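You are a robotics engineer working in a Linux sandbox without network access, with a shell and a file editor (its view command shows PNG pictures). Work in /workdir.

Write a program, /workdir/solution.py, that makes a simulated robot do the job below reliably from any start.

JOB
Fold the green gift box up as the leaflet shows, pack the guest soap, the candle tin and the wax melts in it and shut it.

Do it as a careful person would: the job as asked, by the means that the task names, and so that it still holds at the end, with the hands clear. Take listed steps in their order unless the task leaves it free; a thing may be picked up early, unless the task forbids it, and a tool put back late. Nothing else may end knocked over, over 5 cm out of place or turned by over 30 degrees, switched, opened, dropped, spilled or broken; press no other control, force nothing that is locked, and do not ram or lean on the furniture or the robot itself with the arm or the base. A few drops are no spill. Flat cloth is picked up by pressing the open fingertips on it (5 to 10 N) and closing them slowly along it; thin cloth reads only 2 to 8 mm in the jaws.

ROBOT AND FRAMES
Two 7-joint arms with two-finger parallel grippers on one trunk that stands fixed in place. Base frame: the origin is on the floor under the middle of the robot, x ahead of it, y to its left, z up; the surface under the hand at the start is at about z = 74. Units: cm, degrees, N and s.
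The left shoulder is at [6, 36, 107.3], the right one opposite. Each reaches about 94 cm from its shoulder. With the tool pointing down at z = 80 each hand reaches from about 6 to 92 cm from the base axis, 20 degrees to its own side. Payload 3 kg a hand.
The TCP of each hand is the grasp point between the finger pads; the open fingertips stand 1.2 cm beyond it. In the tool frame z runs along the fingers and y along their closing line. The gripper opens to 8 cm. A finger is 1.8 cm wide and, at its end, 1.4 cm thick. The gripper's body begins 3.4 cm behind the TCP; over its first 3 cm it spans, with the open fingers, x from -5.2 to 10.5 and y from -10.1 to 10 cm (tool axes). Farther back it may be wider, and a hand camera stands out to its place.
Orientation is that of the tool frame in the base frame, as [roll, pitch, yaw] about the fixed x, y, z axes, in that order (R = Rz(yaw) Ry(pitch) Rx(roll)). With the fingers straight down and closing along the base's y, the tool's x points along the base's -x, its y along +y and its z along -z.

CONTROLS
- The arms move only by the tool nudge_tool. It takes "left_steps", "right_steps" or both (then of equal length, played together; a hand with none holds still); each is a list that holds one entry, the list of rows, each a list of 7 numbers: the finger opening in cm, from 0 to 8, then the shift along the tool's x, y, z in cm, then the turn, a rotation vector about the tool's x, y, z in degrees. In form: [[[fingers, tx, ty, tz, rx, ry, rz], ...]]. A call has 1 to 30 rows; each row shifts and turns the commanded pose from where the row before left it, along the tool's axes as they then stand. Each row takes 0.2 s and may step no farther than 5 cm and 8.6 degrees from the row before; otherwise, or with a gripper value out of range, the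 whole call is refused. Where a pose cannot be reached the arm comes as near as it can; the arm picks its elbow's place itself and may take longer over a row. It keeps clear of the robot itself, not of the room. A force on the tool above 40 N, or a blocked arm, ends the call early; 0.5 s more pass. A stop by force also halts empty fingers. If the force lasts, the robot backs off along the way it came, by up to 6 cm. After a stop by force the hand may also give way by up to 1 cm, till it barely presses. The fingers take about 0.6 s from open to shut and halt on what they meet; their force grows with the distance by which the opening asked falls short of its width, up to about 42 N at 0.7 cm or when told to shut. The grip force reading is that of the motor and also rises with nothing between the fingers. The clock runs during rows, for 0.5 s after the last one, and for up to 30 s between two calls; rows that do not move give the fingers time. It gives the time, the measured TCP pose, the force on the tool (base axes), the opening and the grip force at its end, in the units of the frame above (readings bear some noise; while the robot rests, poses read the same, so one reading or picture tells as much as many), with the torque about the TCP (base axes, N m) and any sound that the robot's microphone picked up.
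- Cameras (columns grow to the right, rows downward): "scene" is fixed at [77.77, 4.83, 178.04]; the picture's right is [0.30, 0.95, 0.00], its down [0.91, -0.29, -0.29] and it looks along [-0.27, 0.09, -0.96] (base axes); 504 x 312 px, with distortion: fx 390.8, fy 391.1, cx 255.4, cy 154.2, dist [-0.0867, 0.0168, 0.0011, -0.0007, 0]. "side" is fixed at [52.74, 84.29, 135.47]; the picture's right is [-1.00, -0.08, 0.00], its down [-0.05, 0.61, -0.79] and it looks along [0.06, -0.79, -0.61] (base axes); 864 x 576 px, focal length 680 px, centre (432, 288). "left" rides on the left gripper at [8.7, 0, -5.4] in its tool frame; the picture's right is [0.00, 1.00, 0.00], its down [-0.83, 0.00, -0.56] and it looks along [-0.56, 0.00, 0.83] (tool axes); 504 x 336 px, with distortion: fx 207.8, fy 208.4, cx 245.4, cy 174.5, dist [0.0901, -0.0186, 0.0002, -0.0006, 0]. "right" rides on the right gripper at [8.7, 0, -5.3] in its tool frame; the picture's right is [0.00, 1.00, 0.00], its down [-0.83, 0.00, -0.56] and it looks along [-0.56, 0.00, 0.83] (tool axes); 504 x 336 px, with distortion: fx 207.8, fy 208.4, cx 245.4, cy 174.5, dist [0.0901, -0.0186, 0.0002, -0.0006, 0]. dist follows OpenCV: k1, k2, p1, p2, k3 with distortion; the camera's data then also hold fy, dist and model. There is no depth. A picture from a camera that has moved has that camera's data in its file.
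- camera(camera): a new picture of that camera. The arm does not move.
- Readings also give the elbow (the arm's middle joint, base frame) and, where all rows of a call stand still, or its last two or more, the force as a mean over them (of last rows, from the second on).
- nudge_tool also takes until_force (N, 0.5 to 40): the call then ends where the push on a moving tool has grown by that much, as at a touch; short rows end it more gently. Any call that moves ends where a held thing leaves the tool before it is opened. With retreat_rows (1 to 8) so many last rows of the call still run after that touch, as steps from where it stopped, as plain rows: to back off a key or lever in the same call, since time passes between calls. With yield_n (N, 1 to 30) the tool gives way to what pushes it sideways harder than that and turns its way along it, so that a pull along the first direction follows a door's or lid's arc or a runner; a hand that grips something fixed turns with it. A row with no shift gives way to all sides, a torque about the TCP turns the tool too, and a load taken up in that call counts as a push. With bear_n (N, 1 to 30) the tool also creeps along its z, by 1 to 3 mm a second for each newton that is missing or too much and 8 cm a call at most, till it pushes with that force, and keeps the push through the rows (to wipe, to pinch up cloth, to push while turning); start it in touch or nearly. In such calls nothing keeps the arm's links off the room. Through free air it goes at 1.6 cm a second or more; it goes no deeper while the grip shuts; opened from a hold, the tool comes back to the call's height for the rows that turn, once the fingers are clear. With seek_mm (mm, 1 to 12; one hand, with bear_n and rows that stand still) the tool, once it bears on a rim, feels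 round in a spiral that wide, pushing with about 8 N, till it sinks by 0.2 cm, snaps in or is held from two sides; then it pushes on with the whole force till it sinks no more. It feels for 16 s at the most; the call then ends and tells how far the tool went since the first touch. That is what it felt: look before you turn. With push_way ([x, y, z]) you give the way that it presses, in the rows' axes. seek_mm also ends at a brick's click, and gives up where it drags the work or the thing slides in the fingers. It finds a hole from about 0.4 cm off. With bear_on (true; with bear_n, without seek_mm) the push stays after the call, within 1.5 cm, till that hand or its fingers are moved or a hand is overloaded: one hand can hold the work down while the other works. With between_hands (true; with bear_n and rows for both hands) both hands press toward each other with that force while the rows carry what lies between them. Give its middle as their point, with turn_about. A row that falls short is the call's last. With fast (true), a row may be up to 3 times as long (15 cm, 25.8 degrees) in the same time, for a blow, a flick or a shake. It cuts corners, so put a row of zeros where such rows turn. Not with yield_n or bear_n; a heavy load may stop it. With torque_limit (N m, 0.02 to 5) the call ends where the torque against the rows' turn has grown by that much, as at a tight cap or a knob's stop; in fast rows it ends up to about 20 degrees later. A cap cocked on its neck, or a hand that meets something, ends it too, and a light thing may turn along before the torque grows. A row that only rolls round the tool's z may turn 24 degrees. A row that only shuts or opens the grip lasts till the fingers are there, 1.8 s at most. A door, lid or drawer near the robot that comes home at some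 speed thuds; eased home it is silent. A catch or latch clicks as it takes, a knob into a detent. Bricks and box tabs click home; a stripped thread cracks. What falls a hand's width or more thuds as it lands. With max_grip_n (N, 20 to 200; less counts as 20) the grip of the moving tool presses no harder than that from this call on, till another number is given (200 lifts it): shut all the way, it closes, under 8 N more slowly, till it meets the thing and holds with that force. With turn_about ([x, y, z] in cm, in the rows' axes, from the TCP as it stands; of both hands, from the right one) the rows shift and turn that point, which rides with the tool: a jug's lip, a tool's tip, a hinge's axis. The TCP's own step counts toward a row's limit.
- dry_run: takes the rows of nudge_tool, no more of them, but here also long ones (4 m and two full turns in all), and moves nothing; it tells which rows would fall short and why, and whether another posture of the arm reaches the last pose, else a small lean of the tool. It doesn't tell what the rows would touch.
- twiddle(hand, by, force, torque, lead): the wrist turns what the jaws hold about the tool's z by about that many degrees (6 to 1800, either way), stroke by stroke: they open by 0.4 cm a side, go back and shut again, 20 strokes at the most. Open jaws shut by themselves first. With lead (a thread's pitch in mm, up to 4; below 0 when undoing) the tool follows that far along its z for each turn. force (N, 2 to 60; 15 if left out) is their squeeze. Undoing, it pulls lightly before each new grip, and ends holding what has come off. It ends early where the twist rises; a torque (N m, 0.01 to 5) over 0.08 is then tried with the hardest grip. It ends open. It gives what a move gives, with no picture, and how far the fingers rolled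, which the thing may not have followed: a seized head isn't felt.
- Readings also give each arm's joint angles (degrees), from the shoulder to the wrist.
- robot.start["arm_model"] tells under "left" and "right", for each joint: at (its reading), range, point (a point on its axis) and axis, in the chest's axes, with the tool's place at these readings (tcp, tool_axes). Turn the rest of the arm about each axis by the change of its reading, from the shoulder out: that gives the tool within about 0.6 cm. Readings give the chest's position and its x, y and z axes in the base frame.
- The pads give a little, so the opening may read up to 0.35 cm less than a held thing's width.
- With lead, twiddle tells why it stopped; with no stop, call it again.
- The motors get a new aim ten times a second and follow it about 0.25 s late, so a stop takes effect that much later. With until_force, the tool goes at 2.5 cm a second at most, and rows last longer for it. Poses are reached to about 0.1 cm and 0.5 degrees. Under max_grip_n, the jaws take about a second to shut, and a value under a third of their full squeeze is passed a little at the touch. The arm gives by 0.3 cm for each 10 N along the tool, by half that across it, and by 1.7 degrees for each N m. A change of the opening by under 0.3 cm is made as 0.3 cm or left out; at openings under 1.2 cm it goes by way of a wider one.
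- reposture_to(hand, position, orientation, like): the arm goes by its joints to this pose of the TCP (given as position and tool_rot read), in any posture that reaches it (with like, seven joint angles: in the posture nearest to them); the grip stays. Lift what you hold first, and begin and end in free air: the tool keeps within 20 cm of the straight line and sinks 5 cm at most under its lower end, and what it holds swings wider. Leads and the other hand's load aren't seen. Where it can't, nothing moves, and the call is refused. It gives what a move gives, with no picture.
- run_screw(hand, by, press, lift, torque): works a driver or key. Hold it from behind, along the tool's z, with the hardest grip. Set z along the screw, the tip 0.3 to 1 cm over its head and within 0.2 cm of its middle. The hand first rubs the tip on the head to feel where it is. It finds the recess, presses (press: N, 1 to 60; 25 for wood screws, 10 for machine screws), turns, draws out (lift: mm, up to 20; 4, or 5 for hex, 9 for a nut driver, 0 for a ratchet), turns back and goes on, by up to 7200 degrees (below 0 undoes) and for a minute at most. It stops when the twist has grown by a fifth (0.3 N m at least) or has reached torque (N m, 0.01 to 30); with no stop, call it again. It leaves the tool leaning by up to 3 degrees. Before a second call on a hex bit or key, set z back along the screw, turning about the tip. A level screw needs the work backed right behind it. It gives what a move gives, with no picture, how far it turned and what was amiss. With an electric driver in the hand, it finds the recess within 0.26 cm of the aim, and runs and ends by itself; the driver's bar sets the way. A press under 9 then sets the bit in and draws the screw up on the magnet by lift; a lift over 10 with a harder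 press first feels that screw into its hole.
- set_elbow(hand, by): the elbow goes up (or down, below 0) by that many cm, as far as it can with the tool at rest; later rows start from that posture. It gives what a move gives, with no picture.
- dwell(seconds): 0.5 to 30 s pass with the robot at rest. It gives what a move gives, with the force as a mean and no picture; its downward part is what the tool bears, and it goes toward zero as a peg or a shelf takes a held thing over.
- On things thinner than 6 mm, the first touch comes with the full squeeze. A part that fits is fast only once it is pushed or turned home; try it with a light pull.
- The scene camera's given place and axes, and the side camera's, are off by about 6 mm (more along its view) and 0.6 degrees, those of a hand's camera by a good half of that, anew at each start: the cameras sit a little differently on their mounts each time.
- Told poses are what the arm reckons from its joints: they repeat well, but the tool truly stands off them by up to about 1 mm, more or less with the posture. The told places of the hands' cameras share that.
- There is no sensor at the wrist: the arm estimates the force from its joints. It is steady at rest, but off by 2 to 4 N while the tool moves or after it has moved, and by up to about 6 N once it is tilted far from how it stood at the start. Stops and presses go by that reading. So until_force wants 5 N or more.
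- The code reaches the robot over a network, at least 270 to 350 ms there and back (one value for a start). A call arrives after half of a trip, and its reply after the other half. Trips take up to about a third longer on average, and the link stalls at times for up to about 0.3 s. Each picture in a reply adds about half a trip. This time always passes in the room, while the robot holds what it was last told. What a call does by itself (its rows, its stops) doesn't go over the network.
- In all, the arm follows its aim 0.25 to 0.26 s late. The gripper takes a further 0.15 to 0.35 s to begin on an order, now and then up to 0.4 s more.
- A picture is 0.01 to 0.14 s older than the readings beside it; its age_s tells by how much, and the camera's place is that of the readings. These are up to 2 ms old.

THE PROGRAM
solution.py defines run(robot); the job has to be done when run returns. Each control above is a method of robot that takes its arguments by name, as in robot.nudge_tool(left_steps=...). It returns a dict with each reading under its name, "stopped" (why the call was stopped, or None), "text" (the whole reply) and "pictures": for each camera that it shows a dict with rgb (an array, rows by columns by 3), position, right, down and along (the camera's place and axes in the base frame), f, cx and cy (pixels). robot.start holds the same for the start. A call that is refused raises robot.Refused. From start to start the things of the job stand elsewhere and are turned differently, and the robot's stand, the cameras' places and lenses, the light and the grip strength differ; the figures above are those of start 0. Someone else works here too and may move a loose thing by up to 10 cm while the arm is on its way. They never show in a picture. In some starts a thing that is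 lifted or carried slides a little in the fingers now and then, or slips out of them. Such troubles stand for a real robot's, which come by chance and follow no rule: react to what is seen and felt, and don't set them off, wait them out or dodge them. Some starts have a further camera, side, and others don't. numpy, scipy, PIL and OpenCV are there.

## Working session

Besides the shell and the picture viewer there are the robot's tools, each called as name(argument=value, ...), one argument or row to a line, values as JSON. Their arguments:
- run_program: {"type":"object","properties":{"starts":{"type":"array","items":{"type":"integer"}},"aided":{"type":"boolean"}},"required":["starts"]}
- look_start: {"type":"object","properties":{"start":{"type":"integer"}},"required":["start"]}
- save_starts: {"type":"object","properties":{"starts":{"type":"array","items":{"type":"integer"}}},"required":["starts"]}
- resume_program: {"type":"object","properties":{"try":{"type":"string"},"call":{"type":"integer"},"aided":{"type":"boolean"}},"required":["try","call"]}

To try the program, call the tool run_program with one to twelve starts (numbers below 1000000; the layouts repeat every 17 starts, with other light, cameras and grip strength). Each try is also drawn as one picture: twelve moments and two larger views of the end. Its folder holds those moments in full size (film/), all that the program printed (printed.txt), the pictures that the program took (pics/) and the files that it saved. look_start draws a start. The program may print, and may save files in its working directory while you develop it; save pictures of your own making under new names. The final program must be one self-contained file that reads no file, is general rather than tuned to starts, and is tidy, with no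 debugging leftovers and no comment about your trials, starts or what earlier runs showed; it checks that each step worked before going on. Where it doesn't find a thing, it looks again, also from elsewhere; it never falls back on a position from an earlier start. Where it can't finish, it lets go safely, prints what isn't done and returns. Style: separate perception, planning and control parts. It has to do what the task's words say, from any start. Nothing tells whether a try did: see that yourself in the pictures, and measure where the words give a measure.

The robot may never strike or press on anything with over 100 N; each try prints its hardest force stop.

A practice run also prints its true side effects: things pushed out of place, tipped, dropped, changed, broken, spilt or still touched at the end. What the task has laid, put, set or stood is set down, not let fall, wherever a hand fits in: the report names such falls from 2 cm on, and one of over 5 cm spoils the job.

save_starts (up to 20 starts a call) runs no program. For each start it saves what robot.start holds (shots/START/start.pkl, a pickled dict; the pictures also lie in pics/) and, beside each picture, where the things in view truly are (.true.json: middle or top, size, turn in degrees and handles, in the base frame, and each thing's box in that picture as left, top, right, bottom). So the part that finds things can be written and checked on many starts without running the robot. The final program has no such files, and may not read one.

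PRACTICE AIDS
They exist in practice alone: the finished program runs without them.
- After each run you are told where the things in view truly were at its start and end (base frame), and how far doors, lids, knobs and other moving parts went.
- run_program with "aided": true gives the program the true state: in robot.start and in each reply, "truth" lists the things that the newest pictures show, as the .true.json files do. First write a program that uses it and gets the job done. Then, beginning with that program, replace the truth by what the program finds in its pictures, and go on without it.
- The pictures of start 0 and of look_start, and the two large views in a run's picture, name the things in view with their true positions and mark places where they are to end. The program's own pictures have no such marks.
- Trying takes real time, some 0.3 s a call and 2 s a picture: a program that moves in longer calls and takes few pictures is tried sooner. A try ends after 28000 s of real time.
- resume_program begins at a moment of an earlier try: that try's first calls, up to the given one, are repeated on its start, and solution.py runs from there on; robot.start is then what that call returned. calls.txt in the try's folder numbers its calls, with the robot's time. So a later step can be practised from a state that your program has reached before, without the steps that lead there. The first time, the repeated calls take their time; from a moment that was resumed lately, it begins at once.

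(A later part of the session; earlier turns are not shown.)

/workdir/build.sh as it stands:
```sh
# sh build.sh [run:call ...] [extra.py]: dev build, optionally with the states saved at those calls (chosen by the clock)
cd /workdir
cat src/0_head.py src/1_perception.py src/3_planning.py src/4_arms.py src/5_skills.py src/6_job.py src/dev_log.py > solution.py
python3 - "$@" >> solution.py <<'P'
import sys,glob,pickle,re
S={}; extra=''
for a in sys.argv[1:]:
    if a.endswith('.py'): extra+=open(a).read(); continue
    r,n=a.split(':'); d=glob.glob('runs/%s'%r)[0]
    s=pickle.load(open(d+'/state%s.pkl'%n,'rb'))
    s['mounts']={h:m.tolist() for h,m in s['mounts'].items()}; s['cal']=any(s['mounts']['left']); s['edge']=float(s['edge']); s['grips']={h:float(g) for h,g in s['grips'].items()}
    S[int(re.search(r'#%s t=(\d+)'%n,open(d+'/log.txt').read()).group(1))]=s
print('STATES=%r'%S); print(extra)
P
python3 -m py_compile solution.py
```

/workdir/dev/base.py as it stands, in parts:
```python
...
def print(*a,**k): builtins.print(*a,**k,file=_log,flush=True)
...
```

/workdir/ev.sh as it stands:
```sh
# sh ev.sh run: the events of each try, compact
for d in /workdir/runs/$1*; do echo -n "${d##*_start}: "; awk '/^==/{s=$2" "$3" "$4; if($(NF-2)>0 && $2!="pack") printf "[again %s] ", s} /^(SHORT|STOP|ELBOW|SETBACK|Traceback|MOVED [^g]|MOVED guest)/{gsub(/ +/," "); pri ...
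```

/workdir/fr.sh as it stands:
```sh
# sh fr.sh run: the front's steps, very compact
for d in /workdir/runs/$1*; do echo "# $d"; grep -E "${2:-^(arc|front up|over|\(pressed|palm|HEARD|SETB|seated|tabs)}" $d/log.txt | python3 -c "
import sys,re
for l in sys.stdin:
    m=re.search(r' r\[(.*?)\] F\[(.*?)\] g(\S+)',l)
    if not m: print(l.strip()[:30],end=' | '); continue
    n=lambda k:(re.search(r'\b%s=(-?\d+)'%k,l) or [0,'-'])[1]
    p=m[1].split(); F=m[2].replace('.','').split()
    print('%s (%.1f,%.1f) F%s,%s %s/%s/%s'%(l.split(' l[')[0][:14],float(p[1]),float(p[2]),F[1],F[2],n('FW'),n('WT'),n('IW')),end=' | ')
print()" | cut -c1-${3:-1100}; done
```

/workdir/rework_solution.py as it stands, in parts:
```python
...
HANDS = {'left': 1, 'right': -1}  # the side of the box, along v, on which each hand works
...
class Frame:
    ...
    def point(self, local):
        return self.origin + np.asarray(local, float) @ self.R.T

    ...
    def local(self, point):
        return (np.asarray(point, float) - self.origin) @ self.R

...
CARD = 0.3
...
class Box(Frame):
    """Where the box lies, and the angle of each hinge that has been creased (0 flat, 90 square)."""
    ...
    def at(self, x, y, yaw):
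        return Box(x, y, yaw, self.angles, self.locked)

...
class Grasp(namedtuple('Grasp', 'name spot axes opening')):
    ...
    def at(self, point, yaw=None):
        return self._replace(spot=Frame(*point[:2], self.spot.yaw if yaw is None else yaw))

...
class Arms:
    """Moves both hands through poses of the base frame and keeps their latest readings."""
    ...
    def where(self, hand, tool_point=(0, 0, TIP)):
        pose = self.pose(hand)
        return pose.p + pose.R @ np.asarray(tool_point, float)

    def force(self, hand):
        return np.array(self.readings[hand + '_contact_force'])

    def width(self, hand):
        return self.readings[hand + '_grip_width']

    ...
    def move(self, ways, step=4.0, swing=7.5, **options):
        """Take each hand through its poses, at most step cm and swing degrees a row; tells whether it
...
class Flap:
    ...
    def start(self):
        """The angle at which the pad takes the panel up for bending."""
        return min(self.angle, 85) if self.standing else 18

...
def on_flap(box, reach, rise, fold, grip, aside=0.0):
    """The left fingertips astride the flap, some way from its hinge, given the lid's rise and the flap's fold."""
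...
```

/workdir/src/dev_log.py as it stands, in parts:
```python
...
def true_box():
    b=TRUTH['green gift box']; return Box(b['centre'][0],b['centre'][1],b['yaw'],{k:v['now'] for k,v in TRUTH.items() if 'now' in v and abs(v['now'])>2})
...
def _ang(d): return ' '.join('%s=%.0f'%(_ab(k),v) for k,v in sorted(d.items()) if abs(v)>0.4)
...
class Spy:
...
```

run_program(
  starts=[408,411,406],
  aided=true,
)

```text
start 408: the program ran to its end; ended at 941 s after 426 calls; force stops 0; side effects: none; picture: runs/130_start408/film.png
truly, at the start (base frame, cm): green gift box middle [54.9, 8.1, 74.1], turned 4.0 degrees; guest soap middle [69.3, -9.3, 75.1], turned -18.0 degrees; green gift box inside top [54.9, 8.3, 74.3], turned 4.0 degrees; candle tin middle [51.2, -20.0, 75.1], turned -138.0 degrees; wax melts middle [61.3, -27.9, 75.0], turned -2.0 degrees; green gift box back wall middle [54.1, 19.2, 74.1], turned to -0.0 degrees (shut 90.0, open 0.0); green gift box right side middle [65.5, 8.9, 74.1], turned to -0.0 degrees (shut 90.0, open 0.0); green gift box right back ear middle [64.7, 20.0, 74.1], turned to 0.0 degrees (shut 90.0, open 0.0); green gift box left side middle [44.2, 7.3, 74.1], turned to -0.0 degrees (shut 90.0, open 0.0); green gift box left back ear middle [43.5, 18.4, 74.1], turned to 0.0 degrees (shut 90.0, open 0.0); green gift box front wall middle [55.7, -3.1, 74.1], turned to -0.0 degrees (shut 90.0, open 0.0); green gift box lid middle [53.3, 29.9, 74.1], turned to 0.0 degrees (shut 90.0, open 0.0); green gift box right front ear middle [66.3, -2.4, 74.1], turned to -0.0 degrees (shut 90.0, open 0.0); green gift box wall top middle [55.9, -5.9, 74.1], turned to -0.0 degrees (shut 90.0, open 0.0); green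 gift box right lid wing middle [62.9, 30.9, 74.1], turned to 0.0 degrees (shut 90.0, open 0.0); green gift box inner wall middle [56.1, -8.7, 74.1], turned to 0.0 degrees (shut 90.0, open 0.0)
truly, at the end (base frame, cm): green gift box middle [45.9, 3.5, 74.1], turned -3.0 degrees; guest soap middle [48.5, 6.6, 75.4], turned -93.0 degrees; green gift box inside top [46.0, 3.7, 74.3], turned -3.0 degrees; candle tin middle [42.7, 6.3, 75.4], turned -51.0 degrees; wax melts middle [45.9, -0.2, 75.3], turned -94.0 degrees; green gift box wall top middle [45.4, -4.8, 79.2], turned to 89.2 degrees (shut 90.0, open 0.0); green gift box right front ear middle [50.7, -5.1, 76.7], turned to 89.6 degrees (shut 90.0, open 0.0); green gift box lid flap middle [45.5, -4.0, 76.9], turned to 86.6 degrees (shut 90.0, open 0.0); green gift box front wall middle [45.4, -5.1, 76.7], turned to 89.4 degrees (shut 90.0, open 0.0); green gift box inner wall middle [45.5, -4.4, 76.7], turned to 90.0 degrees (shut 90.0, open 0.0); green gift box lid middle [46.0, 4.2, 79.1], turned to 93.1 degrees (shut 90.0, open 0.0); green gift box left front ear middle [40.2, -4.5, 76.7], turned to 89.6 degrees (shut 90.0, open 0.0); green gift box right lid wing middle [53.7, 3.5, 77.1], turned to 88.6 degrees (shut 90.0, open 0.0); green gift box right side middle [54.1, 3.0, 76.7], turned to 89.3 degrees (shut 90.0, open 0.0); green gift box left lid wing middle [38.2, 4.4, 77.1], turned to 88.6 degrees (shut 90.0, open 0.0); green gift box left side middle [37.8, 4.0, 76.7], turned to 89.3 degrees (shut 90.0, open 0.0)
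truly, parts that move: green gift box back wall turns from 90 (shut) to 0 (open) degrees: -0 at the start, -0.5 to 90.5 on the way, 87.5 at the end; green gift box right side turns from 90 (shut) to 0 (open) degrees: -0 at the start, -0 to 144.5 on the way, 89.3 at the end; green gift box right back ear turns from 90 (shut) to 0 (open) degrees: 0 at the start, -15.4 to 167.7 on the way, 89.5 at the end; green gift box left side turns from 90 (shut) to 0 (open) degrees: -0 at the start, -0 to 140.1 on the way, 89.3 at the end; green gift box left back ear turns from 90 (shut) to 0 (open) degrees: 0 at the start, -6.9 to 169.2 on the way, 89.4 at the end; green gift box front wall turns from 90 (shut) to 0 (open) degrees: -0 at the start, -0.1 to 90.7 on the way, 89.4 at the end; green gift box lid turns from 90 (shut) to 0 (open) degrees: 0 at the start, -1.5 to 93.1 on the way, 93.1 at the end; green gift box right front ear turns from 90 (shut) to 0 (open) degrees: -0 at the start, -15.2 to 167.2 on the way, 89.6 at the end
The box is folded, packed and shut.

start 411: the program ran to its end; ended at 941 s after 421 calls; force stops 0; side effects: none; picture: runs/130_start411/film.png
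truly, at the start (base frame, cm): green gift box middle [65.1, 7.7, 74.1], turned -12.0 degrees; guest soap middle [53.3, -17.6, 75.1], turned -57.0 degrees; green gift box inside top [65.1, 7.8, 74.3], turned -12.0 degrees; candle tin middle [53.4, -33.8, 75.1], turned 172.0 degrees; wax melts middle [63.9, -21.4, 75.0], turned -1.0 degrees; green gift box left side middle [54.7, 9.9, 74.1], turned to -0.0 degrees (shut 90.0, open 0.0); green gift box left back ear middle [57.1, 20.8, 74.1], turned to 0.0 degrees (shut 90.0, open 0.0); green gift box left front ear middle [52.3, -1.1, 74.1], turned to -0.0 degrees (shut 90.0, open 0.0); green gift box back wall middle [67.5, 18.6, 74.1], turned to -0.0 degrees (shut 90.0, open 0.0); green gift box front wall middle [62.7, -3.3, 74.1], turned to -0.0 degrees (shut 90.0, open 0.0); green gift box wall top middle [62.1, -6.0, 74.1], turned to -0.0 degrees (shut 90.0, open 0.0); green gift box inner wall middle [61.5, -8.8, 74.1], turned to 0.0 degrees (shut 90.0, open 0.0); green gift box left lid wing middle [60.4, 31.4, 74.1], turned to 0.0 degrees (shut 90.0, open 0.0); green gift box right side middle [75.5, 5.4, 74.1], turned to -0.0 degrees (shut 90.0, open 0.0); green gift box lid middle [69.8, 29.0, 74.1], turned to 0.0 degrees (shut 90.0, open 0.0); green gift box right back ear middle [77.9, 16.3, 74.1], turned to 0.0 degrees (shut 90.0, open 0.0)
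truly, at the end (base frame, cm): green gift box middle [59.9, 5.8, 74.1], turned 1.0 degrees; green gift box inside top [59.9, 6.0, 74.3], turned 1.0 degrees; wax melts middle [60.0, 2.0, 75.3], turned -89.0 degrees; green gift box wall top middle [60.1, -2.6, 79.2], turned to 89.6 degrees (shut 90.0, open 0.0); green gift box right front ear middle [65.4, -2.4, 76.7], turned to 89.6 degrees (shut 90.0, open 0.0); green gift box lid flap middle [60.1, -1.7, 77.0], turned to 86.7 degrees (shut 90.0, open 0.0); green gift box front wall middle [60.1, -2.9, 76.7], turned to 89.4 degrees (shut 90.0, open 0.0); green gift box inner wall middle [60.1, -2.2, 76.7], turned to 89.6 degrees (shut 90.0, open 0.0); green gift box lid middle [59.9, 6.5, 79.1], turned to 92.9 degrees (shut 90.0, open 0.0); green gift box left front ear middle [54.9, -2.7, 76.7], turned to 89.6 degrees (shut 90.0, open 0.0); green gift box right lid wing middle [67.6, 6.4, 77.1], turned to 90.1 degrees (shut 90.0, open 0.0); green gift box right side middle [68.1, 6.0, 76.7], turned to 89.3 degrees (shut 90.0, open 0.0); green gift box left lid wing middle [52.2, 6.0, 77.1], turned to 89.1 degrees (shut 90.0, open 0.0); green gift box left side middle [51.7, 5.6, 76.7], turned to 89.3 degrees (shut 90.0, open 0.0); green gift box right back ear middle [65.1, 14.3, 76.7], turned to 89.5 degrees (shut 90.0, open 0.0); green gift box back wall middle [59.7, 14.6, 76.7], turned to 87.5 degrees (shut 90.0, open 0.0)
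truly, parts that move: green gift box left side turns from 90 (shut) to 0 (open) degrees: -0 at the start, -0 to 142.6 on the way, 89.3 at the end; green gift box left back ear turns from 90 (shut) to 0 (open) degrees: 0 at the start, -11.8 to 168.5 on the way, 89.5 at the end; green gift box left front ear turns from 90 (shut) to 0 (open) degrees: -0 at the start, -11.7 to 168.4 on the way, 89.6 at the end; green gift box back wall turns from 90 (shut) to 0 (open) degrees: -0 at the start, -0.1 to 90.5 on the way, 87.5 at the end; green gift box front wall turns from 90 (shut) to 0 (open) degrees: -0 at the start, -0 to 90.7 on the way, 89.4 at the end; green gift box wall top turns from 90 (shut) to 0 (open) degrees: -0 at the start, -0.1 to 94 on the way, 89.6 at the end; green gift box inner wall turns from 90 (shut) to 0 (open) degrees: 0 at the start, 0 to 109.1 on the way, 89.6 at the end; green gift box left lid wing turns from 90 (shut) to 0 (open) degrees: 0 at the start, 0 to 161 on the way, 89.1 at the end
Setback: stopped in row 1 (right hand): the held thing left the tool; the commanded pose is now the measured one
The box is folded, packed and shut.

start 406: the program ran to its end; ended at 977 s after 439 calls; force stops 0; side effects: none; picture: runs/130_start406/film.png
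truly, at the start (base frame, cm): green gift box middle [72.4, 14.4, 74.1], turned -7.0 degrees; guest soap middle [53.7, -16.2, 75.1], turned -103.0 degrees; green gift box inside top [72.4, 14.6, 74.3], turned -7.0 degrees; candle tin middle [54.6, -32.6, 75.1], turned 14.0 degrees; wax melts middle [79.8, -17.2, 75.0], turned -90.0 degrees; green gift box left side middle [61.8, 15.7, 74.1], turned to -0.0 degrees (shut 90.0, open 0.0); green gift box left back ear middle [63.1, 26.7, 74.1], turned to 0.0 degrees (shut 90.0, open 0.0); green gift box left front ear middle [60.5, 4.5, 74.1], turned to -0.0 degrees (shut 90.0, open 0.0); green gift box back wall middle [73.7, 25.5, 74.1], turned to -0.0 degrees (shut 90.0, open 0.0); green gift box left lid wing middle [65.4, 37.6, 74.1], turned to 0.0 degrees (shut 90.0, open 0.0); green gift box front wall middle [71.0, 3.3, 74.1], turned to -0.0 degrees (shut 90.0, open 0.0); green gift box wall top middle [70.7, 0.5, 74.1], turned to -0.0 degrees (shut 90.0, open 0.0); green gift box inner wall middle [70.4, -2.3, 74.1], turned to 0.0 degrees (shut 90.0, open 0.0); green gift box lid middle [75.0, 36.1, 74.1], turned to 0.0 degrees (shut 90.0, open 0.0); green gift box right side middle [83.0, 13.1, 74.1], turned to -0.0 degrees (shut 90.0, open 0.0); green gift box right back ear middle [84.3, 24.2, 74.1], turned to 0.0 degrees (shut 90.0, open 0.0)
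truly, at the end (base frame, cm): green gift box middle [63.0, 1.7, 74.1], turned -2.0 degrees; guest soap middle [65.6, 4.7, 75.4], turned -91.0 degrees; green gift box inside top [63.0, 1.8, 74.3], turned -2.0 degrees; candle tin middle [59.6, 4.2, 75.4], turned 102.0 degrees; green gift box wall top middle [62.7, -6.7, 79.2], turned to 89.0 degrees (shut 90.0, open 0.0); green gift box right front ear middle [68.0, -6.8, 76.7], turned to 89.6 degrees (shut 90.0, open 0.0); green gift box lid flap middle [62.7, -5.9, 76.9], turned to 86.6 degrees (shut 90.0, open 0.0); green gift box front wall middle [62.7, -7.0, 76.7], turned to 89.4 degrees (shut 90.0, open 0.0); green gift box inner wall middle [62.7, -6.3, 76.7], turned to 90.2 degrees (shut 90.0, open 0.0); green gift box lid middle [63.0, 2.4, 79.1], turned to 93.1 degrees (shut 90.0, open 0.0); green gift box left front ear middle [57.5, -6.5, 76.7], turned to 89.6 degrees (shut 90.0, open 0.0); green gift box right lid wing middle [70.7, 1.8, 77.1], turned to 89.5 degrees (shut 90.0, open 0.0); green gift box right side middle [71.1, 1.4, 76.7], turned to 89.3 degrees (shut 90.0, open 0.0); green gift box left lid wing middle [55.3, 2.3, 77.1], turned to 89.2 degrees (shut 90.0, open 0.0); green gift box left side middle [54.8, 1.9, 76.7], turned to 89.3 degrees (shut 90.0, open 0.0); green gift box right back ear middle [68.6, 9.8, 76.7], turned to 89.5 degrees (shut 90.0, open 0.0)
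truly, parts that move: green gift box left side turns from 90 (shut) to 0 (open) degrees: -0 at the start, -0 to 138.5 on the way, 89.3 at the end; green gift box left back ear turns from 90 (shut) to 0 (open) degrees: 0 at the start, -4.5 to 166.6 on the way, 89.4 at the end; green gift box left front ear turns from 90 (shut) to 0 (open) degrees: -0 at the start, -4.4 to 169.8 on the way, 89.6 at the end; green gift box back wall turns from 90 (shut) to 0 (open) degrees: -0 at the start, -0.1 to 90.5 on the way, 87.5 at the end; green gift box left lid wing turns from 90 (shut) to 0 (open) degrees: 0 at the start, 0 to 162.3 on the way, 89.2 at the end; green gift box front wall turns from 90 (shut) to 0 (open) degrees: -0 at the start, -0.1 to 90.6 on the way, 89.4 at the end; green gift box wall top turns from 90 (shut) to 0 (open) degrees: -0 at the start, -0 to 96.7 on the way, 89 at the end; green gift box inner wall turns from 90 (shut) to 0 (open) degrees: 0 at the start, 0 to 106.4 on the way, 90.2 at the end
The box is folded, packed and shut.
```

```bash
cd /workdir && sh ev.sh 130; cp rework_solution.py solution.py
```

```text
406: [again bring the blank] t=975
408: lock the front: STOP stopped in row 3 (right hand): the he #241 | t=940
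411: find the items: STOP stopped in row 1 (right hand): the he #31 | find the items: SETBACK stopped in row 1 (right hand): the #31 | [again find the items] lock the front: STOP stopped in row 3 (right hand): the he #239 | t=939
```

```bash
cd /workdir && python3 - <<'P'
for r in ('127_start408','130_start408'):
    L=[l.split() for l in open('runs/%s/calls.txt'%r)]
    s=''; 
    for i,l in enumerate(L):
        c={'nudge_tool':'n','reposture_to':'R','camera':'C'}.get(l[3],'?')
        s+=c
        if c=='C' and (i+1==len(L) or L[i+1][3]!='camera'): s+='[%s@%s] '%(l[0],l[1].split('.')[0])
    print(r,s,'\n')
P
grep '^==' runs/130_start408/log.txt
```

```text
127_start408 nRRnRnCC[8@14] nCC[11@19] nRnCC[16@28] RRC[19@32] RnC[22@38] nC[24@40] nC[26@42] nnnnnnnnRRnC[38@70] nC[40@72] nC[42@74] nnnnnnnnnRRnRnCC[58@108] RRnnnnnRnRnCC[71@133] RRnnnnnnRnRnCC[85@157] nnRRnnnnnnnnnnnnnnnRnCC[108@198] nnRnnnnnnnnnnnnnnnRnRCC[131@242] nnRnnnnnnnnnnnnRnRCC[151@294] nRnnnnnnnnnnnnnnnRnCC[172@343] nRnnnnnnnnnnnnnnRnCC[192@391] nnnnnnnnnnnnnnnRnRCC[212@422] nnnnnnnnnnnnnnnRnRCC[232@453] nnnnnnnnnnRnCC[246@494] nnnnnnnnnnnnnnnnnnnnnnnnnnRnCC[276@557] nnnnnnnnnnnnnnRnRCC[295@597] nnnnnnnnnnnnnnnRnRCC[315@652] nnRnnnnnnnnnnnnnnnnnRnCC[339@717] nnnnnRnCC[348@734] nnnnnnnnnnnnRnCC[364@774] RRnC[368@784] nC[370@786] nC[372@788] nnnnnnnnnnRnCC[386@825] RRnC[390@833] nC[392@835] nC[394@837] nnnnnnnnnnnRnCC[409@877] RRnC[413@887] nC[415@889] nC[417@891] nnnnnnnnnnnRnCC[432@930] nRnnnnnnnnnnnnnnnnnnnnnnnnnnRnCC[464@1007]  

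130_start408 nRRnRnCC[8@13] nCC[11@18] nRnCC[16@27] RRC[19@31] RnC[22@37] nC[24@39] nC[26@41] nnnnnnnnRRnC[38@69] nC[40@71] nnC[43@74] nnnnnnnnnRRnRnCC[59@108] RRnnnnnRnRnCC[72@133] nnRRnnnnnnnnnnnnnnnRnCC[95@175] RRnnnnnnRnRnCC[109@198] nnRnnnnnnnnnnnnnnnRnRCC[132@243] nnRnnnnnnnnnnnnRnRCC[152@295] nRnnnnnnnnnnnnnnRnCC[172@342] nRnnnnnnnnnnnnnnRnCC[192@389] nnnnnnnnnnnnnnnnRnRCC[213@422] nnnnnnnnnRnCC[226@462] nnnnnnnnnnnnnnnnnnnnnnnnnRnCC[255@526] nnnnnnnnnnnnnnnnRnCC[275@578] nnRnnnnnnnnnnnnnnnnnRnCC[299@644] nnnnnRnCC[308@662] nnnnnnnnnnnnnRnCC[325@705] RRnC[329@715] nC[331@717] nC[333@719] nnnnnnnnnnRnCC[347@757] RRnnC[352@766] nC[354@769] nC[356@771] nnnnnnnnnnRnCC[370@809] RRnC[374@820] nC[376@822] nC[378@824] nnnnnnnnnnnRnCC[393@862] nRnnnnnnnnnnnnnnnnnnnnnnnnnnnRnCC[426@940]  

== measure how the cameras sit 0 #0 t=0
== break the creases of the wings 0 #16 t=27
== bring the blank within reach 0 #16 t=27
== find the items and clear them out of the way 0 #16 t=27
== break the creases of the sides 0 #95 t=174
== bring the blank within reach 0 #95 t=174
== stand the sides up 0 #132 t=242
== turn the back ears in 0 #152 t=295
== turn the front ears in 0 #172 t=342
== break the creases of the flap and the inner wall 0 #192 t=389
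== crease the front wall 0 #213 t=422
== lock the front wall 0 #226 t=462
== raise the back wall 0 #255 t=526
== fold the wings in 0 #275 t=578
== fold the flap in 0 #299 t=644
== bring the blank within reach 0 #299 t=644
== pack the box 0 #325 t=704
== pack the box 1 #347 t=757
== pack the box 2 #370 t=809
== shut the lid 0 #393 t=862
```

View /workdir/runs/127_start408/film.png

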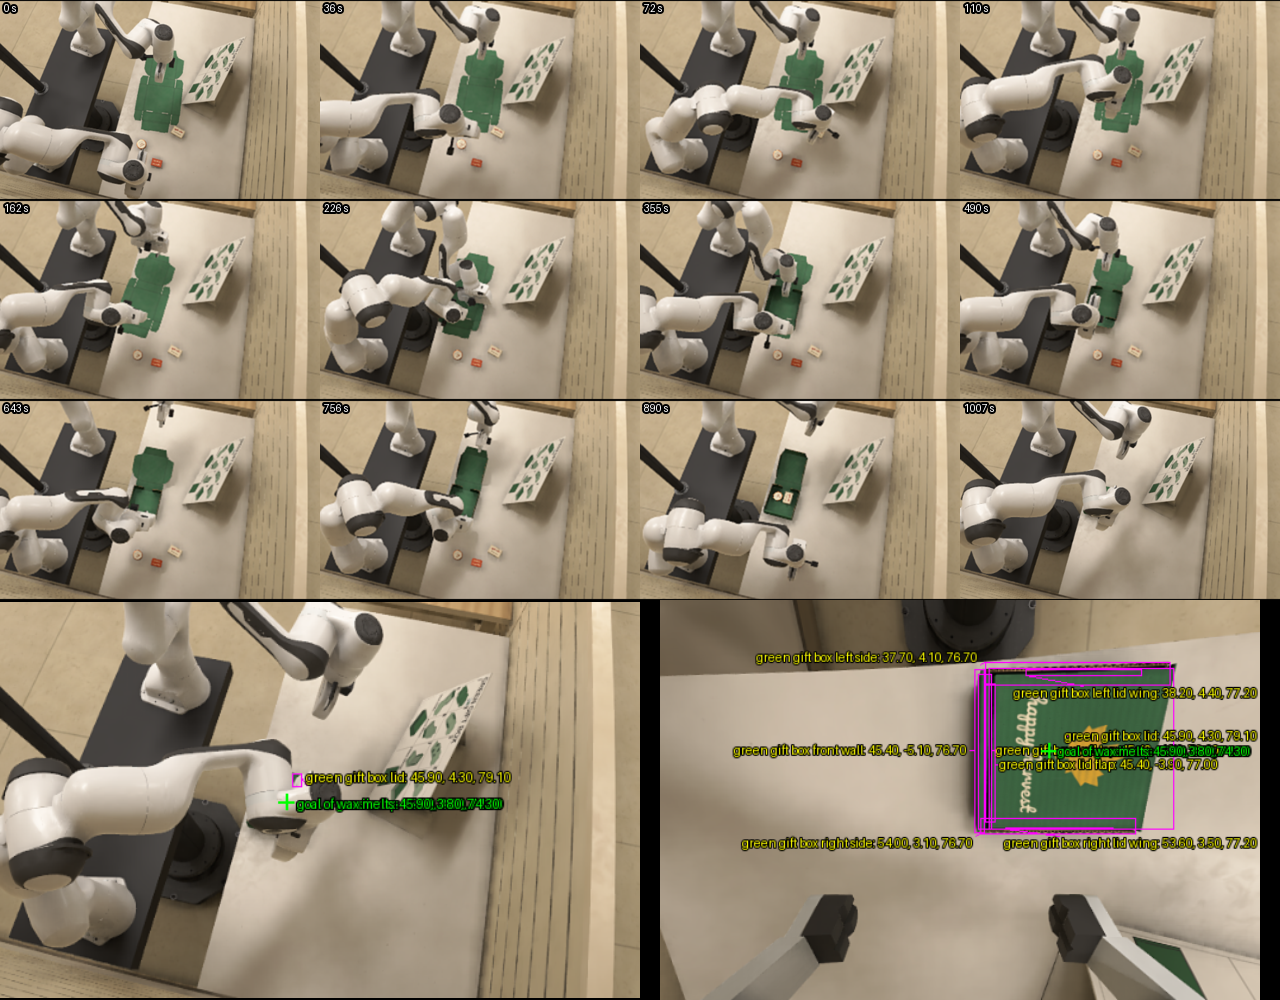

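```bash
cd /workdir && sed -n 276,315p runs/127_start408/calls.txt | awk '{printf "%s:%s%s ", $1,$2,substr($4,1,1)}'; echo; sed -n 255,275p runs/130_start408/calls.txt | awk '{printf "%s:%s%s ", $1,$2,substr($4,1,1)}'; echo;  sh fr.sh 130_start408 2>/dev/null | head -0; awk '/== raise the back/,/== fold the wings/' runs/130_start408/log.txt | cut -c1-230; awk '/== raise the back/,/== fold the wings/' runs/124_start209/log.txt | cut -c1-230
```

```text
276:557.2c 277:562.2n 278:563.6n 279:564.6n 280:566.0n 281:568.0n 282:570.0n 283:572.2n 284:574.3n 285:577.7n 286:580.5n 287:583.3n 288:584.9n 289:586.5n 290:588.9n 291:593.0r 292:594.6n 293:596.4r 294:596.7c 295:597.2c 296:604.0n 297:605.4n 298:606.8n 299:608.8n 300:610.8n 301:613.0n 302:615.0n 303:618.4n 304:621.4n 305:623.0n 306:626.9n 307:630.7n 308:637.3n 309:640.7n 310:643.4n 311:647.6r 312:649.7n 313:651.5r 314:651.8c 315:652.3c 
255:526.4c 256:531.2n 257:532.6n 258:533.6n 259:535.1n 260:537.0n 261:539.1n 262:541.5n 263:543.5n 264:547.0n 265:550.0n 266:551.6n 267:555.4n 268:559.2n 269:565.8n 270:568.6n 271:570.6n 272:574.7r 273:577.5n 274:577.8c 275:578.3c 
== raise the back wall 0 #255 t=526
front held l[ 5.13 21.73 22.97] F[-0. -2.  1.] g8.0 r[ 0.11 -8.37  5.53] F[-4. -3. 21.] g8.0 FBE=89 FFE=90 FS=89 Fw=16 FW=90 IW=89 NBE=88 NFE=90 NS=89 WT=90 [46.7, 3.9] -1.0 0 #261
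flap tipped l[ 2.18 28.46  3.29] F[-1.  3.  3.] g5.3 r[ 0.14 -8.31  5.51] F[-3. -3. 21.] g8.0 FFE=90 FS=89 Fw=16 F=75 FW=90 IW=89 L=0 NFE=90 NS=89 Nw=18 WT=90 [46.7, 3.8] -1.0 0 #264
flap between l[ 2.19 29.91  0.93] F[1. 2. 1.] g1.4 r[ 0.06 -8.34  5.51] F[-3. -3. 21.] g8.0 FFE=90 FS=89 Fw=16 F=66 FW=90 IW=89 L=1 NFE=90 NS=89 Nw=18 WT=90 [46.8, 3.8] -1.0 0 #265
flap pinched l[ 2.08 30.01  0.72] F[-0. -4. -0.] g0.3 r[ 0.14 -8.5   5.45] F[-0. -2. 19.] g8.0 FFE=90 FS=89 Fw=16 F=74 FW=89 IW=89 L=2 NFE=90 NS=89 Nw=18 WT=90 [46.8, 4.0] -1.0 0 #266
led (50, 35) 0.29 l[ 2.05 22.36 17.04] F[-2.  1.  0.] g0.3 r[ 0.15 -8.57  5.44] F[ 0. -3. 18.] g8.0 FFE=90 FS=89 Fw=16 F=32 FW=90 IW=89 L=15 NFE=90 NS=89 Nw=18 WT=90 [46.8, 4.0] -1.0 2 #267
led (92, -4) 0.29 l[ 2.03  7.86 21.94] F[-2. -1. -0.] g0.3 r[ 0.17 -8.55  5.44] F[-0. -2. 21.] g8.0 FFE=90 FS=89 Fw=16 F=-6 FW=89 IW=89 L=10 NFE=90 NS=89 Nw=18 WT=90 [46.8, 4.0] -1.0 1 #268
led (30, 22) 0.29 l[ 2.06 27.31 11.25] F[ 2. -3.  0.] g0.3 r[ 0.12 -8.68  5.37] F[ 2. -2. 20.] g8.0 FFE=90 FS=89 Fw=16 F=22 FW=89 IW=89 NFE=90 NS=89 Nw=18 WT=90 [46.8, 4.1] -1.0 1 #269
lid let go l[ 2.05 32.39 17.86] F[-0. -1. -1.] g5.0 r[ 0.15 -8.74  5.26] F[ 3. -1. 19.] g8.0 FBE=89 FFE=90 FS=89 F=18 FW=89 IW=89 L=-0 NBE=89 NFE=90 NS=89 WT=90 [46.8, 4.2] -1.0 0 #270
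OFF right [ 0.    0.07 -1.01] [  38.   -5.   -8.  144.   63.   36. -111.] #271
SEEN 0.93 [46.99  4.24] -1.1 LOCKED BW=28 FBE=91 Fw=18 F=19 NBE=91 Nw=18 err [0.19 0.04] -0.1  #275
ITEMS w*[ 61.38 -28.08] 176 e0.2/-2 c*[ 50.59 -26.3 ] 90 e0.2/0 g[ 69.49 -20.  ] 162 e0.2/0 #275
== fold the wings in 0 #275 t=578
== raise the back wall 0 #244 t=512
front held l[ 4.98 21.72 22.98] F[-0. -2.  2.] g8.0 r[ 0.22 -8.3   5.54] F[-10.  -1.  21.] g8.0 FBE=87 FFE=90 FS=89 Fw=17 FW=90 IW=90 NBE=90 NFE=90 NS=89 WT=90 [51.8, 6.2] -2.0 0 #250
flap tipped l[ 2.14 28.48  3.18] F[2. 1. 1.] g5.3 r[ 0.19 -8.23  5.52] F[-7. -1. 20.] g8.0 FFE=90 FS=89 Fw=17 F=75 FW=90 IW=90 NFE=91 NS=89 Nw=17 WT=89 [51.9, 6.0] -2.0 0 #253
flap between l[ 2.19 30.07  0.78] F[-1.  0.  0.] g1.3 r[ 0.19 -8.23  5.52] F[-8. -2. 20.] g8.0 FFE=90 FS=89 Fw=17 F=55 FW=90 IW=90 L=2 NFE=91 NS=89 Nw=17 WT=89 [51.9, 6.0] -2.0 0 #254
STOP stopped in row 3 (right hand): the force on the tool passed its limit at 44 N (the readings are from after the stop); the commanded pose is now the measured one #255
SETBACK stopped in row 3 (right hand): the force on the tool passed its limit at 44 N (the readings are from l[ 2.22 29.97  0.71] F[-1. -1. -2.] g0.3 r[ 0.21 -8.74  5.33] F[-6. -0. -1.] g8.0 FFE=90 FS=89 Fw=17 F=74 FW=89 IW=90 L=1
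SEEN 0.87 [51.97  6.59] -2.4 LOCKED FBE=87 Fw=18 F=19 NBE=90 Nw=18 err [0.07 0.09] -0.4 F=-19 #263
ITEMS c[ 71.89 -13.39] 0 e0.3/0 g*[ 45.8  -24.04] 158 e0.1/0 w*[ 62.9  -23.94] 164 e0.2/0 #263
== raise the back wall 1 #263 t=553
front held l[ 5.18 36.76 27.09] F[ 1. -3.  2.] g8.0 r[-0.06 -8.38  5.54] F[-9. -1. 20.] g8.0 FBE=87 FFE=90 FS=89 F=38 FW=90 IW=90 NBE=90 NFE=90 NS=89 WT=89 [51.9, 6.5] -2.0 0 #268
flap tipped l[ 2.11 28.24  3.21] F[-1.  2. -2.] g5.4 r[-0.02 -8.4   5.53] F[-8. -2. 20.] g8.0 FFE=90 FS=89 Fw=17 F=46 FW=90 IW=90 L=6 NFE=90 NS=89 Nw=17 WT=89 [51.9, 6.5] -2.0 0 #271
flap between l[ 2.2  29.75  0.92] F[1. 1. 0.] g1.4 r[ 0.01 -8.31  5.53] F[-7. -1. 19.] g8.0 FFE=90 FS=89 Fw=17 F=60 FW=90 IW=90 L=3 NFE=90 NS=89 Nw=17 WT=89 [51.9, 6.4] -2.0 0 #272
flap pinched l[ 2.22 30.    0.79] F[ 1. -4.  0.] g0.3 r[ 0.03 -8.41  5.53] F[-7. -0. 19.] g8.0 FFE=90 FS=89 Fw=17 F=73 FW=89 IW=90 L=2 NFE=90 NS=89 Nw=17 WT=89 [51.9, 6.5] -2.0 0 #273
led (50, 35) 0.29 l[ 2.06 22.41 17.12] F[ 1. -0.  0.] g0.3 r[-0.03 -8.44  5.5 ] F[-7. -1. 20.] g8.0 FFE=90 FS=89 Fw=17 F=32 FW=90 IW=90 L=14 NFE=90 NS=89 Nw=17 WT=89 [52.0, 6.5] -2.0 2 #274
led (92, -4) 0.29 l[ 2.06  7.79 22.04] F[ 2. -1.  0.] g0.3 r[-0.   -8.55  5.5 ] F[-5. -1. 19.] g8.0 FFE=90 FS=89 Fw=17 F=-6 FW=90 IW=90 L=10 NFE=90 NS=89 Nw=17 WT=89 [52.0, 6.6] -2.0 2 #275
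led (30, 22) 0.29 l[ 2.14 27.33 11.27] F[ 1. -3. -1.] g0.3 r[ 0.03 -8.52  5.5 ] F[-6. -0. 20.] g8.0 FFE=90 FS=89 Fw=17 F=22 FW=89 IW=90 NFE=90 NS=89 Nw=17 WT=89 [52.0, 6.6] -2.0 2 #276
lid let go l[ 2.2  32.53 17.93] F[ 1. -2.  0.] g5.0 r[ 0.04 -8.46  5.45] F[-6.  1. 18.] g8.0 FBE=88 FFE=90 FS=89 F=18 FW=89 IW=90 L=-1 NBE=89 NFE=90 NS=89 WT=89 [52.0, 6.6] -2.0 0 #277
OFF right [ 0.03  0.07 -1.08] [  36.    4.   -7.  134.   62.   37. -108.] #278
SEEN 0.94 [52.12  6.76] -2.3 LOCKED BW=27 FBE=89 Fw=18 F=19 NBE=91 Nw=18 err [0.12 0.16] -0.3  #283
ITEMS c[ 71.89 -13.39] 0 e0.3/0 g*[ 45.8  -24.04] 158 e0.1/0 w*[ 62.95 -23.97] 164 e0.2/0 #283
== fold the wings in 0 #283 t=607
```

```bash
cd /workdir && cat > dev/x_jolt.py <<'P'
def run(robot):
    r=Spy(robot); arms=Arms(r); DEV['arms']=arms
    def show(tag):
        B=true_box()
        print(tag,*[f"{h[0]}{B.local(arms.where(h))} F{np.round(B.R.T@arms.force(h))} g{arms.width(h):.1f}" for h in HANDS],_ang({k:v['now'] for k,v in TRUTH.items() if 'now' in v}),TRUTH['green gift box']['centre'],TRUTH['green gift box']['yaw'])
    show('start')
    print(robot.start.get('stopped'))
    B=true_box(); box=Box(*B.origin[:2],B.yaw)
    print('aim',B.local(arms.where('left')))
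    box=box.at(*box.point((0,0.15,0))[:2],box.yaw)
    arms.aim['left']=arms.aim['left']._replace(grip=5.39)
    try:
        for grip in (5.3,4.3,3.3,2.3,1.3):
            arms.move({'left':[on_flap(box,0.6,0,76,grip,(grip-CARD)/2)]*2},step=1); show(grip)
        arms.move({'left':[on_flap(box,0.6,0,76,0.0)]*4}); show(0)
    except Setback as e: print(e); show('stop')
P
sh build.sh dev/x_jolt.py
```

```text
(no output)
```

resume_program(
  try="127_start408",
  call=285,
  aided=true,
)

```text
start 408: the program ran to its end; ended at 586 s after 6 calls; force stops 0; side effects: gift set front is still touched; gift set roll is still touched; gift set lid is still touched; gift set flap is still touched; picture: runs/131_start408/film.png
truly, at the start (base frame, cm): green gift box middle [54.9, 8.1, 74.1], turned 4.0 degrees; guest soap middle [69.3, -9.3, 75.1], turned -18.0 degrees; green gift box inside top [54.9, 8.3, 74.3], turned 4.0 degrees; candle tin middle [51.2, -20.0, 75.1], turned -138.0 degrees; wax melts middle [61.3, -27.9, 75.0], turned -2.0 degrees; green gift box back wall middle [54.1, 19.2, 74.1], turned to -0.0 degrees (shut 90.0, open 0.0); green gift box right side middle [65.5, 8.9, 74.1], turned to -0.0 degrees (shut 90.0, open 0.0); green gift box right back ear middle [64.7, 20.0, 74.1], turned to 0.0 degrees (shut 90.0, open 0.0); green gift box left side middle [44.2, 7.3, 74.1], turned to -0.0 degrees (shut 90.0, open 0.0); green gift box left back ear middle [43.5, 18.4, 74.1], turned to 0.0 degrees (shut 90.0, open 0.0); green gift box front wall middle [55.7, -3.1, 74.1], turned to -0.0 degrees (shut 90.0, open 0.0); green gift box lid middle [53.3, 29.9, 74.1], turned to 0.0 degrees (shut 90.0, open 0.0); green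 gift box right front ear middle [66.3, -2.4, 74.1], turned to -0.0 degrees (shut 90.0, open 0.0); green gift box wall top middle [55.9, -5.9, 74.1], turned to -0.0 degrees (shut 90.0, open 0.0); green gift box right lid wing middle [62.9, 30.9, 74.1], turned to 0.0 degrees (shut 90.0, open 0.0); green gift box inner wall middle [56.1, -8.7, 74.1], turned to 0.0 degrees (shut 90.0, open 0.0)
truly, at the end (base frame, cm): green gift box middle [47.4, 3.5, 74.1], turned 0.0 degrees; guest soap middle [69.7, -20.0, 75.1], turned -18.0 degrees; green gift box inside top [47.4, 3.6, 74.3], turned 0.0 degrees; candle tin middle [50.5, -26.2, 75.1], turned -138.0 degrees; wax melts middle [61.3, -27.9, 75.0], turned -2.0 degrees; green gift box wall top middle [47.3, -4.9, 79.2], turned to 90.0 degrees (shut 90.0, open 0.0); green gift box lid flap middle [47.6, 33.9, 76.5], turned to 73.8 degrees (shut 90.0, open 0.0); green gift box front wall middle [47.3, -5.2, 76.7], turned to 89.7 degrees (shut 90.0, open 0.0); green gift box inner wall middle [47.3, -4.5, 76.7], turned to 89.2 degrees (shut 90.0, open 0.0); green gift box right front ear middle [52.6, -4.9, 76.7], turned to 89.6 degrees (shut 90.0, open 0.0); green gift box left front ear middle [42.1, -4.8, 76.7], turned to 89.6 degrees (shut 90.0, open 0.0); green gift box lid middle [47.5, 25.3, 74.3], turned to 1.4 degrees (shut 90.0, open 0.0); green gift box right lid wing middle [57.1, 25.5, 74.9], turned to 16.5 degrees (shut 90.0, open 0.0); green gift box right side middle [55.6, 3.4, 76.7], turned to 89.3 degrees (shut 90.0, open 0.0); green gift box left side middle [39.2, 3.5, 76.7], turned to 89.3 degrees (shut 90.0, open 0.0); green gift box left lid wing middle [38.0, 25.7, 74.9], turned to 16.3 degrees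 (shut 90.0, open 0.0)
truly, parts that move: green gift box back wall turns from 90 (shut) to 0 (open) degrees: -0 at the start, -0.1 to 1.2 on the way, -0 at the end; green gift box right side turns from 90 (shut) to 0 (open) degrees: -0 at the start, -0 to 145.1 on the way, 89.3 at the end; green gift box right back ear turns from 90 (shut) to 0 (open) degrees: 0 at the start, -17.1 to 167 on the way, 89.2 at the end; green gift box left side turns from 90 (shut) to 0 (open) degrees: -0 at the start, -0 to 140.5 on the way, 89.3 at the end; green gift box left back ear turns from 90 (shut) to 0 (open) degrees: 0 at the start, -7.7 to 167.6 on the way, 87.5 at the end; green gift box front wall turns from 90 (shut) to 0 (open) degrees: -0 at the start, -0 to 90.6 on the way, 89.7 at the end; green gift box lid turns from 90 (shut) to 0 (open) degrees: 0 at the start, 0 to 1.5 on the way, 1.4 at the end; green gift box right front ear turns from 90 (shut) to 0 (open) degrees: -0 at the start, -17 to 168 on the way, 89.6 at the end
start l[ 2.12 28.29  3.23] F[1. 1. 3.] g5.3 r[ 0.21 -8.27  5.56] F[-2. -3. 19.] g8.0 FFE=90 FS=89 Fw=16 F=76 FW=90 IW=89 L=2 NFE=90 NS=89 Nw=16 WT=90 [47.3, 3.4, 74.1] 0.0
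None
aim [ 2.12 28.29  3.23]
5.3 l[ 1.92 27.87  1.31] F[-2.  4.  1.] g5.4 r[ 0.11 -8.26  5.56] F[-1. -3. 21.] g8.0 FFE=90 FS=89 Fw=16 F=71 FW=90 IW=89 NFE=90 NS=89 Nw=16 WT=90 [47.4, 3.4, 74.2] 0.0
4.3 l[ 1.96 28.28  1.16] F[-1.  4.  1.] g4.3 r[ 0.1  -8.34  5.54] F[-0. -3. 19.] g8.0 FFE=90 FS=89 Fw=16 F=73 FW=90 IW=89 NFE=90 NS=89 Nw=16 WT=90 [47.4, 3.4, 74.2] 0.0
3.3 l[ 1.95 28.81  1.13] F[ 0.  2. -1.] g3.4 r[ 0.11 -8.34  5.54] F[-0. -3. 19.] g8.0 FFE=90 FS=89 Fw=16 F=70 FW=90 IW=89 L=0 NFE=90 NS=89 Nw=16 WT=90 [47.4, 3.4, 74.2] 0.0
2.3 l[ 1.92 29.43  0.97] F[0. 3. 1.] g2.3 r[ 0.11 -8.24  5.54] F[-0. -3. 19.] g8.0 FFE=90 FS=89 Fw=16 F=70 FW=90 IW=89 NFE=90 NS=89 Nw=16 WT=90 [47.4, 3.3, 74.1] 0.0
1.3 l[ 1.94 29.88  0.83] F[-1.  3.  2.] g1.4 r[ 0.11 -8.24  5.54] F[-0. -3. 19.] g8.0 FFE=90 FS=89 Fw=16 F=70 FW=90 IW=89 NFE=90 NS=89 Nw=16 WT=90 [47.4, 3.3, 74.2] 0.0
0 l[ 1.85 29.98  0.66] F[-2. -2.  2.] g0.3 r[ 0.13 -8.35  5.53] F[-0. -3. 21.] g8.0 FFE=90 FS=89 Fw=16 F=74 FW=90 IW=89 L=1 NFE=90 NS=89 Nw=16 WT=90 [47.4, 3.5, 74.1] 0.0
```

```bash
cd /workdir && cp rework_solution.py solution.py; for d in runs/12[3-6]_start* runs/130_start*; do awk -v n=${d##*/} '/== raise the back wall 0/{s=1} s&&/^(front held|flap tipped|flap between|flap pinched|lid let go)/{gsub(/[\[\],]/," "); for(i=1;i<=NF;i++){if($i=="r"){v=$(i+2);z=$(i+3)}; if($i=="l"){lv=$(i+2)}}; printf "%s/%s(%s;%s) ",v,z,$(NF-3),lv; if($1=="lid"){print n; exit}}' $d/log.txt; done
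```

```text
-8.51/5.38(5.3;21.57) -8.48/5.36(5.0;28.23) -8.49/5.36(5.0;29.83) -8.5/5.37(5.2;30.02) -8.56/5.36(5.3;32.59) 123_start1
-8.43/5.43(4.3;21.68) -8.38/5.43(4.2;28.33) -8.31/5.42(4.1;29.88) -8.45/5.37(4.3;30.07) -8.51/5.36(4.4;32.6) 123_start13
-8.53/5.43(4.8;21.34) -8.45/5.4(4.6;28.41) -8.51/5.4(4.7;29.84) -8.47/5.39(4.7;30.07) -8.72/5.28(5.0;32.53) 123_start14
-8.59/5.39(6.6;21.63) -8.54/5.35(6.2;28.37) -8.53/5.35(6.2;29.96) -8.54/5.36(6.3;30.12) -8.61/5.33(6.5;32.63) 123_start15
-8.51/5.44(5.7;21.77) -8.37/5.42(5.3;28.47) -8.36/5.42(5.3;30.) -8.45/5.38(5.6;30.03) -8.73/5.26(5.9;32.4) 123_start16
-8.44/5.43(6.3;21.33) -8.37/5.39(6.0;28.33) -8.38/5.39(6.0;29.92) -8.42/5.4(6.2;30.) -8.56/5.32(6.4;32.46) 123_start7
-8.6/5.29(3.6;21.64) -8.59/5.25(3.3;28.44) -8.57/5.25(3.3;29.87) -8.71/5.2(3.6;29.94) -8.87/5.05(3.8;32.29) 124_start199
-8.53/5.39(4.5;21.57) -8.44/5.36(4.3;28.37) -8.44/5.36(4.3;29.85) -8.53/5.35(4.5;30.01) -8.79/5.23(4.7;32.33) 124_start204
-8.48/5.45(5.8;21.56) -8.5/5.43(5.7;28.28) -8.49/5.43(5.7;29.8) -8.5/5.42(5.8;30.) -8.67/5.35(6.0;32.31) 124_start206
-8.58/5.39(3.9;21.59) -8.53/5.37(3.8;28.45) -8.55/5.36(3.8;29.87) -8.77/5.25(4.1;29.94) -8.97/5.06(4.3;32.3) 124_start208
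-8.3/5.54(6.2;21.72) -8.23/5.52(6.0;28.48) -8.23/5.52(6.0;30.07) -8.38/5.54(6.5;36.76) -8.4/5.53(6.5;28.24) -8.31/5.53(6.4;29.75) -8.41/5.53(6.5;30.) -8.46/5.45(6.6;32.53) 124_start209
-8.44/5.42(2.5;21.98) -8.38/5.4(2.2;28.45) -8.36/5.4(2.2;29.89) -8.52/5.38(2.5;29.94) -8.59/5.32(2.7;32.45) 124_start212
-8.32/5.48(5.7;21.65) -8.32/5.47(5.5;28.61) -8.27/5.47(5.5;30.09) -8.47/5.47(5.8;29.99) -8.63/5.32(6.0;32.49) 124_start214
-8.59/5.32(6.8;21.62) -8.55/5.26(6.4;28.32) -8.54/5.26(6.4;29.99) -8.61/5.24(6.7;29.98) -8.86/5.17(7.0;32.25) 124_start215
-8.63/5.33(7.4;21.64) -8.47/5.31(7.0;28.4) -8.47/5.31(7.0;29.85) -8.55/5.32(7.2;30.07) -8.56/5.27(7.3;32.52) 125_start300
-8.59/5.24(4.4;21.76) -8.58/5.22(4.2;28.36) -8.51/5.22(4.1;29.95) -8.53/5.21(4.2;30.13) -8.82/5.09(4.6;32.39) 125_start301
-8.45/5.36(4.0;21.63) -8.48/5.35(3.8;28.27) -8.39/5.35(3.7;29.91) -8.47/5.37(3.9;29.97) -8.54/5.32(4.1;32.51) 125_start302
-8.45/5.44(4.6;21.49) -8.3/5.46(4.3;28.49) -8.31/5.46(4.3;29.95) -8.46/5.44(4.5;30.12) -8.51/5.4(4.6;32.62) 125_start303
-8.52/5.42(2.1;21.99) -8.44/5.37(1.8;28.45) -8.43/5.37(1.8;30.05) -8.63/5.33(2.1;30.04) -8.66/5.31(2.2;32.61) 125_start304
-8.51/5.39(6.2;21.38) -8.44/5.36(5.9;28.49) -8.52/5.36(6.0;29.93) -8.55/5.27(6.2;30.09) -8.76/5.16(6.4;32.54) 125_start305
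-8.38/5.53(4.5;21.69) -8.3/5.49(4.3;28.43) -8.3/5.49(4.3;29.85) -8.32/5.5(4.4;30.05) -8.68/5.25(4.8;32.33) 125_start306
-8.43/5.44(5.0;21.58) -8.39/5.42(4.8;28.51) -8.37/5.42(4.8;29.97) -8.47/5.4(5.0;30.01) -8.77/5.24(5.3;32.39) 125_start307
-8.58/5.37(5.7;21.81) -8.58/5.31(5.4;28.26) -8.57/5.3(5.4;29.76) -8.55/5.31(5.6;29.94) -8.69/5.25(5.8;32.32) 125_start308
-8.56/5.4(6.3;21.3) -8.46/5.41(5.9;28.48) -8.45/5.41(5.9;30.04) -8.53/5.41(6.2;30.02) -8.65/5.37(6.4;32.48) 125_start309
-8.4/5.51(4.1;21.36) -8.31/5.53(3.9;28.42) -8.31/5.53(3.9;29.88) -8.43/5.5(4.1;29.99) -8.52/5.41(4.2;32.52) 125_start310
-8.46/5.52(6.0;21.58) -8.38/5.5(5.7;28.37) -8.36/5.5(5.7;29.85) -8.45/5.5(5.9;30.02) -8.6/5.39(6.1;32.4) 125_start311
-8.51/5.41(6.0;21.69) -8.45/5.4(5.6;28.32) -8.44/5.4(5.6;29.85) -8.49/5.4(5.8;30.) -8.63/5.34(6.1;32.46) 126_start16
-8.6/5.31(7.6;21.56) -8.51/5.28(7.3;28.43) -8.51/5.28(7.3;29.93) -8.51/5.29(7.4;30.13) -8.68/5.27(7.6;32.49) 126_start300
-8.56/5.31(4.5;21.56) -8.46/5.29(4.3;28.38) -8.47/5.28(4.3;29.93) -8.58/5.29(4.5;30.02) -8.85/5.09(4.8;32.36) 126_start301
-8.67/5.3(5.2;21.41) -8.61/5.25(5.1;28.12) -8.58/5.27(5.0;29.74) -8.64/5.26(5.1;30.) -8.82/5.17(5.3;32.36) 126_start308
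-8.53/5.43(6.4;21.37) -8.54/5.42(6.1;28.32) -8.53/5.42(6.1;29.97) -8.5/5.41(6.2;30.19) -8.62/5.39(6.4;32.6) 126_start309
-8.65/5.26(1.9;21.78) -8.75/5.17(1.6;28.17) -8.75/5.17(1.6;29.81) -8.77/5.15(1.8;29.96) -8.91/5.07(2.0;32.28) 130_start406
-8.37/5.53(3.9;21.73) -8.31/5.51(3.8;28.46) -8.34/5.51(3.8;29.91) -8.5/5.45(4.0;30.01) -8.74/5.26(4.2;32.39) 130_start408
-8.53/5.38(6.0;21.57) -8.45/5.34(5.6;28.45) -8.46/5.34(5.6;29.95) -8.47/5.33(5.8;30.05) -8.53/5.29(5.9;32.6) 130_start411
```

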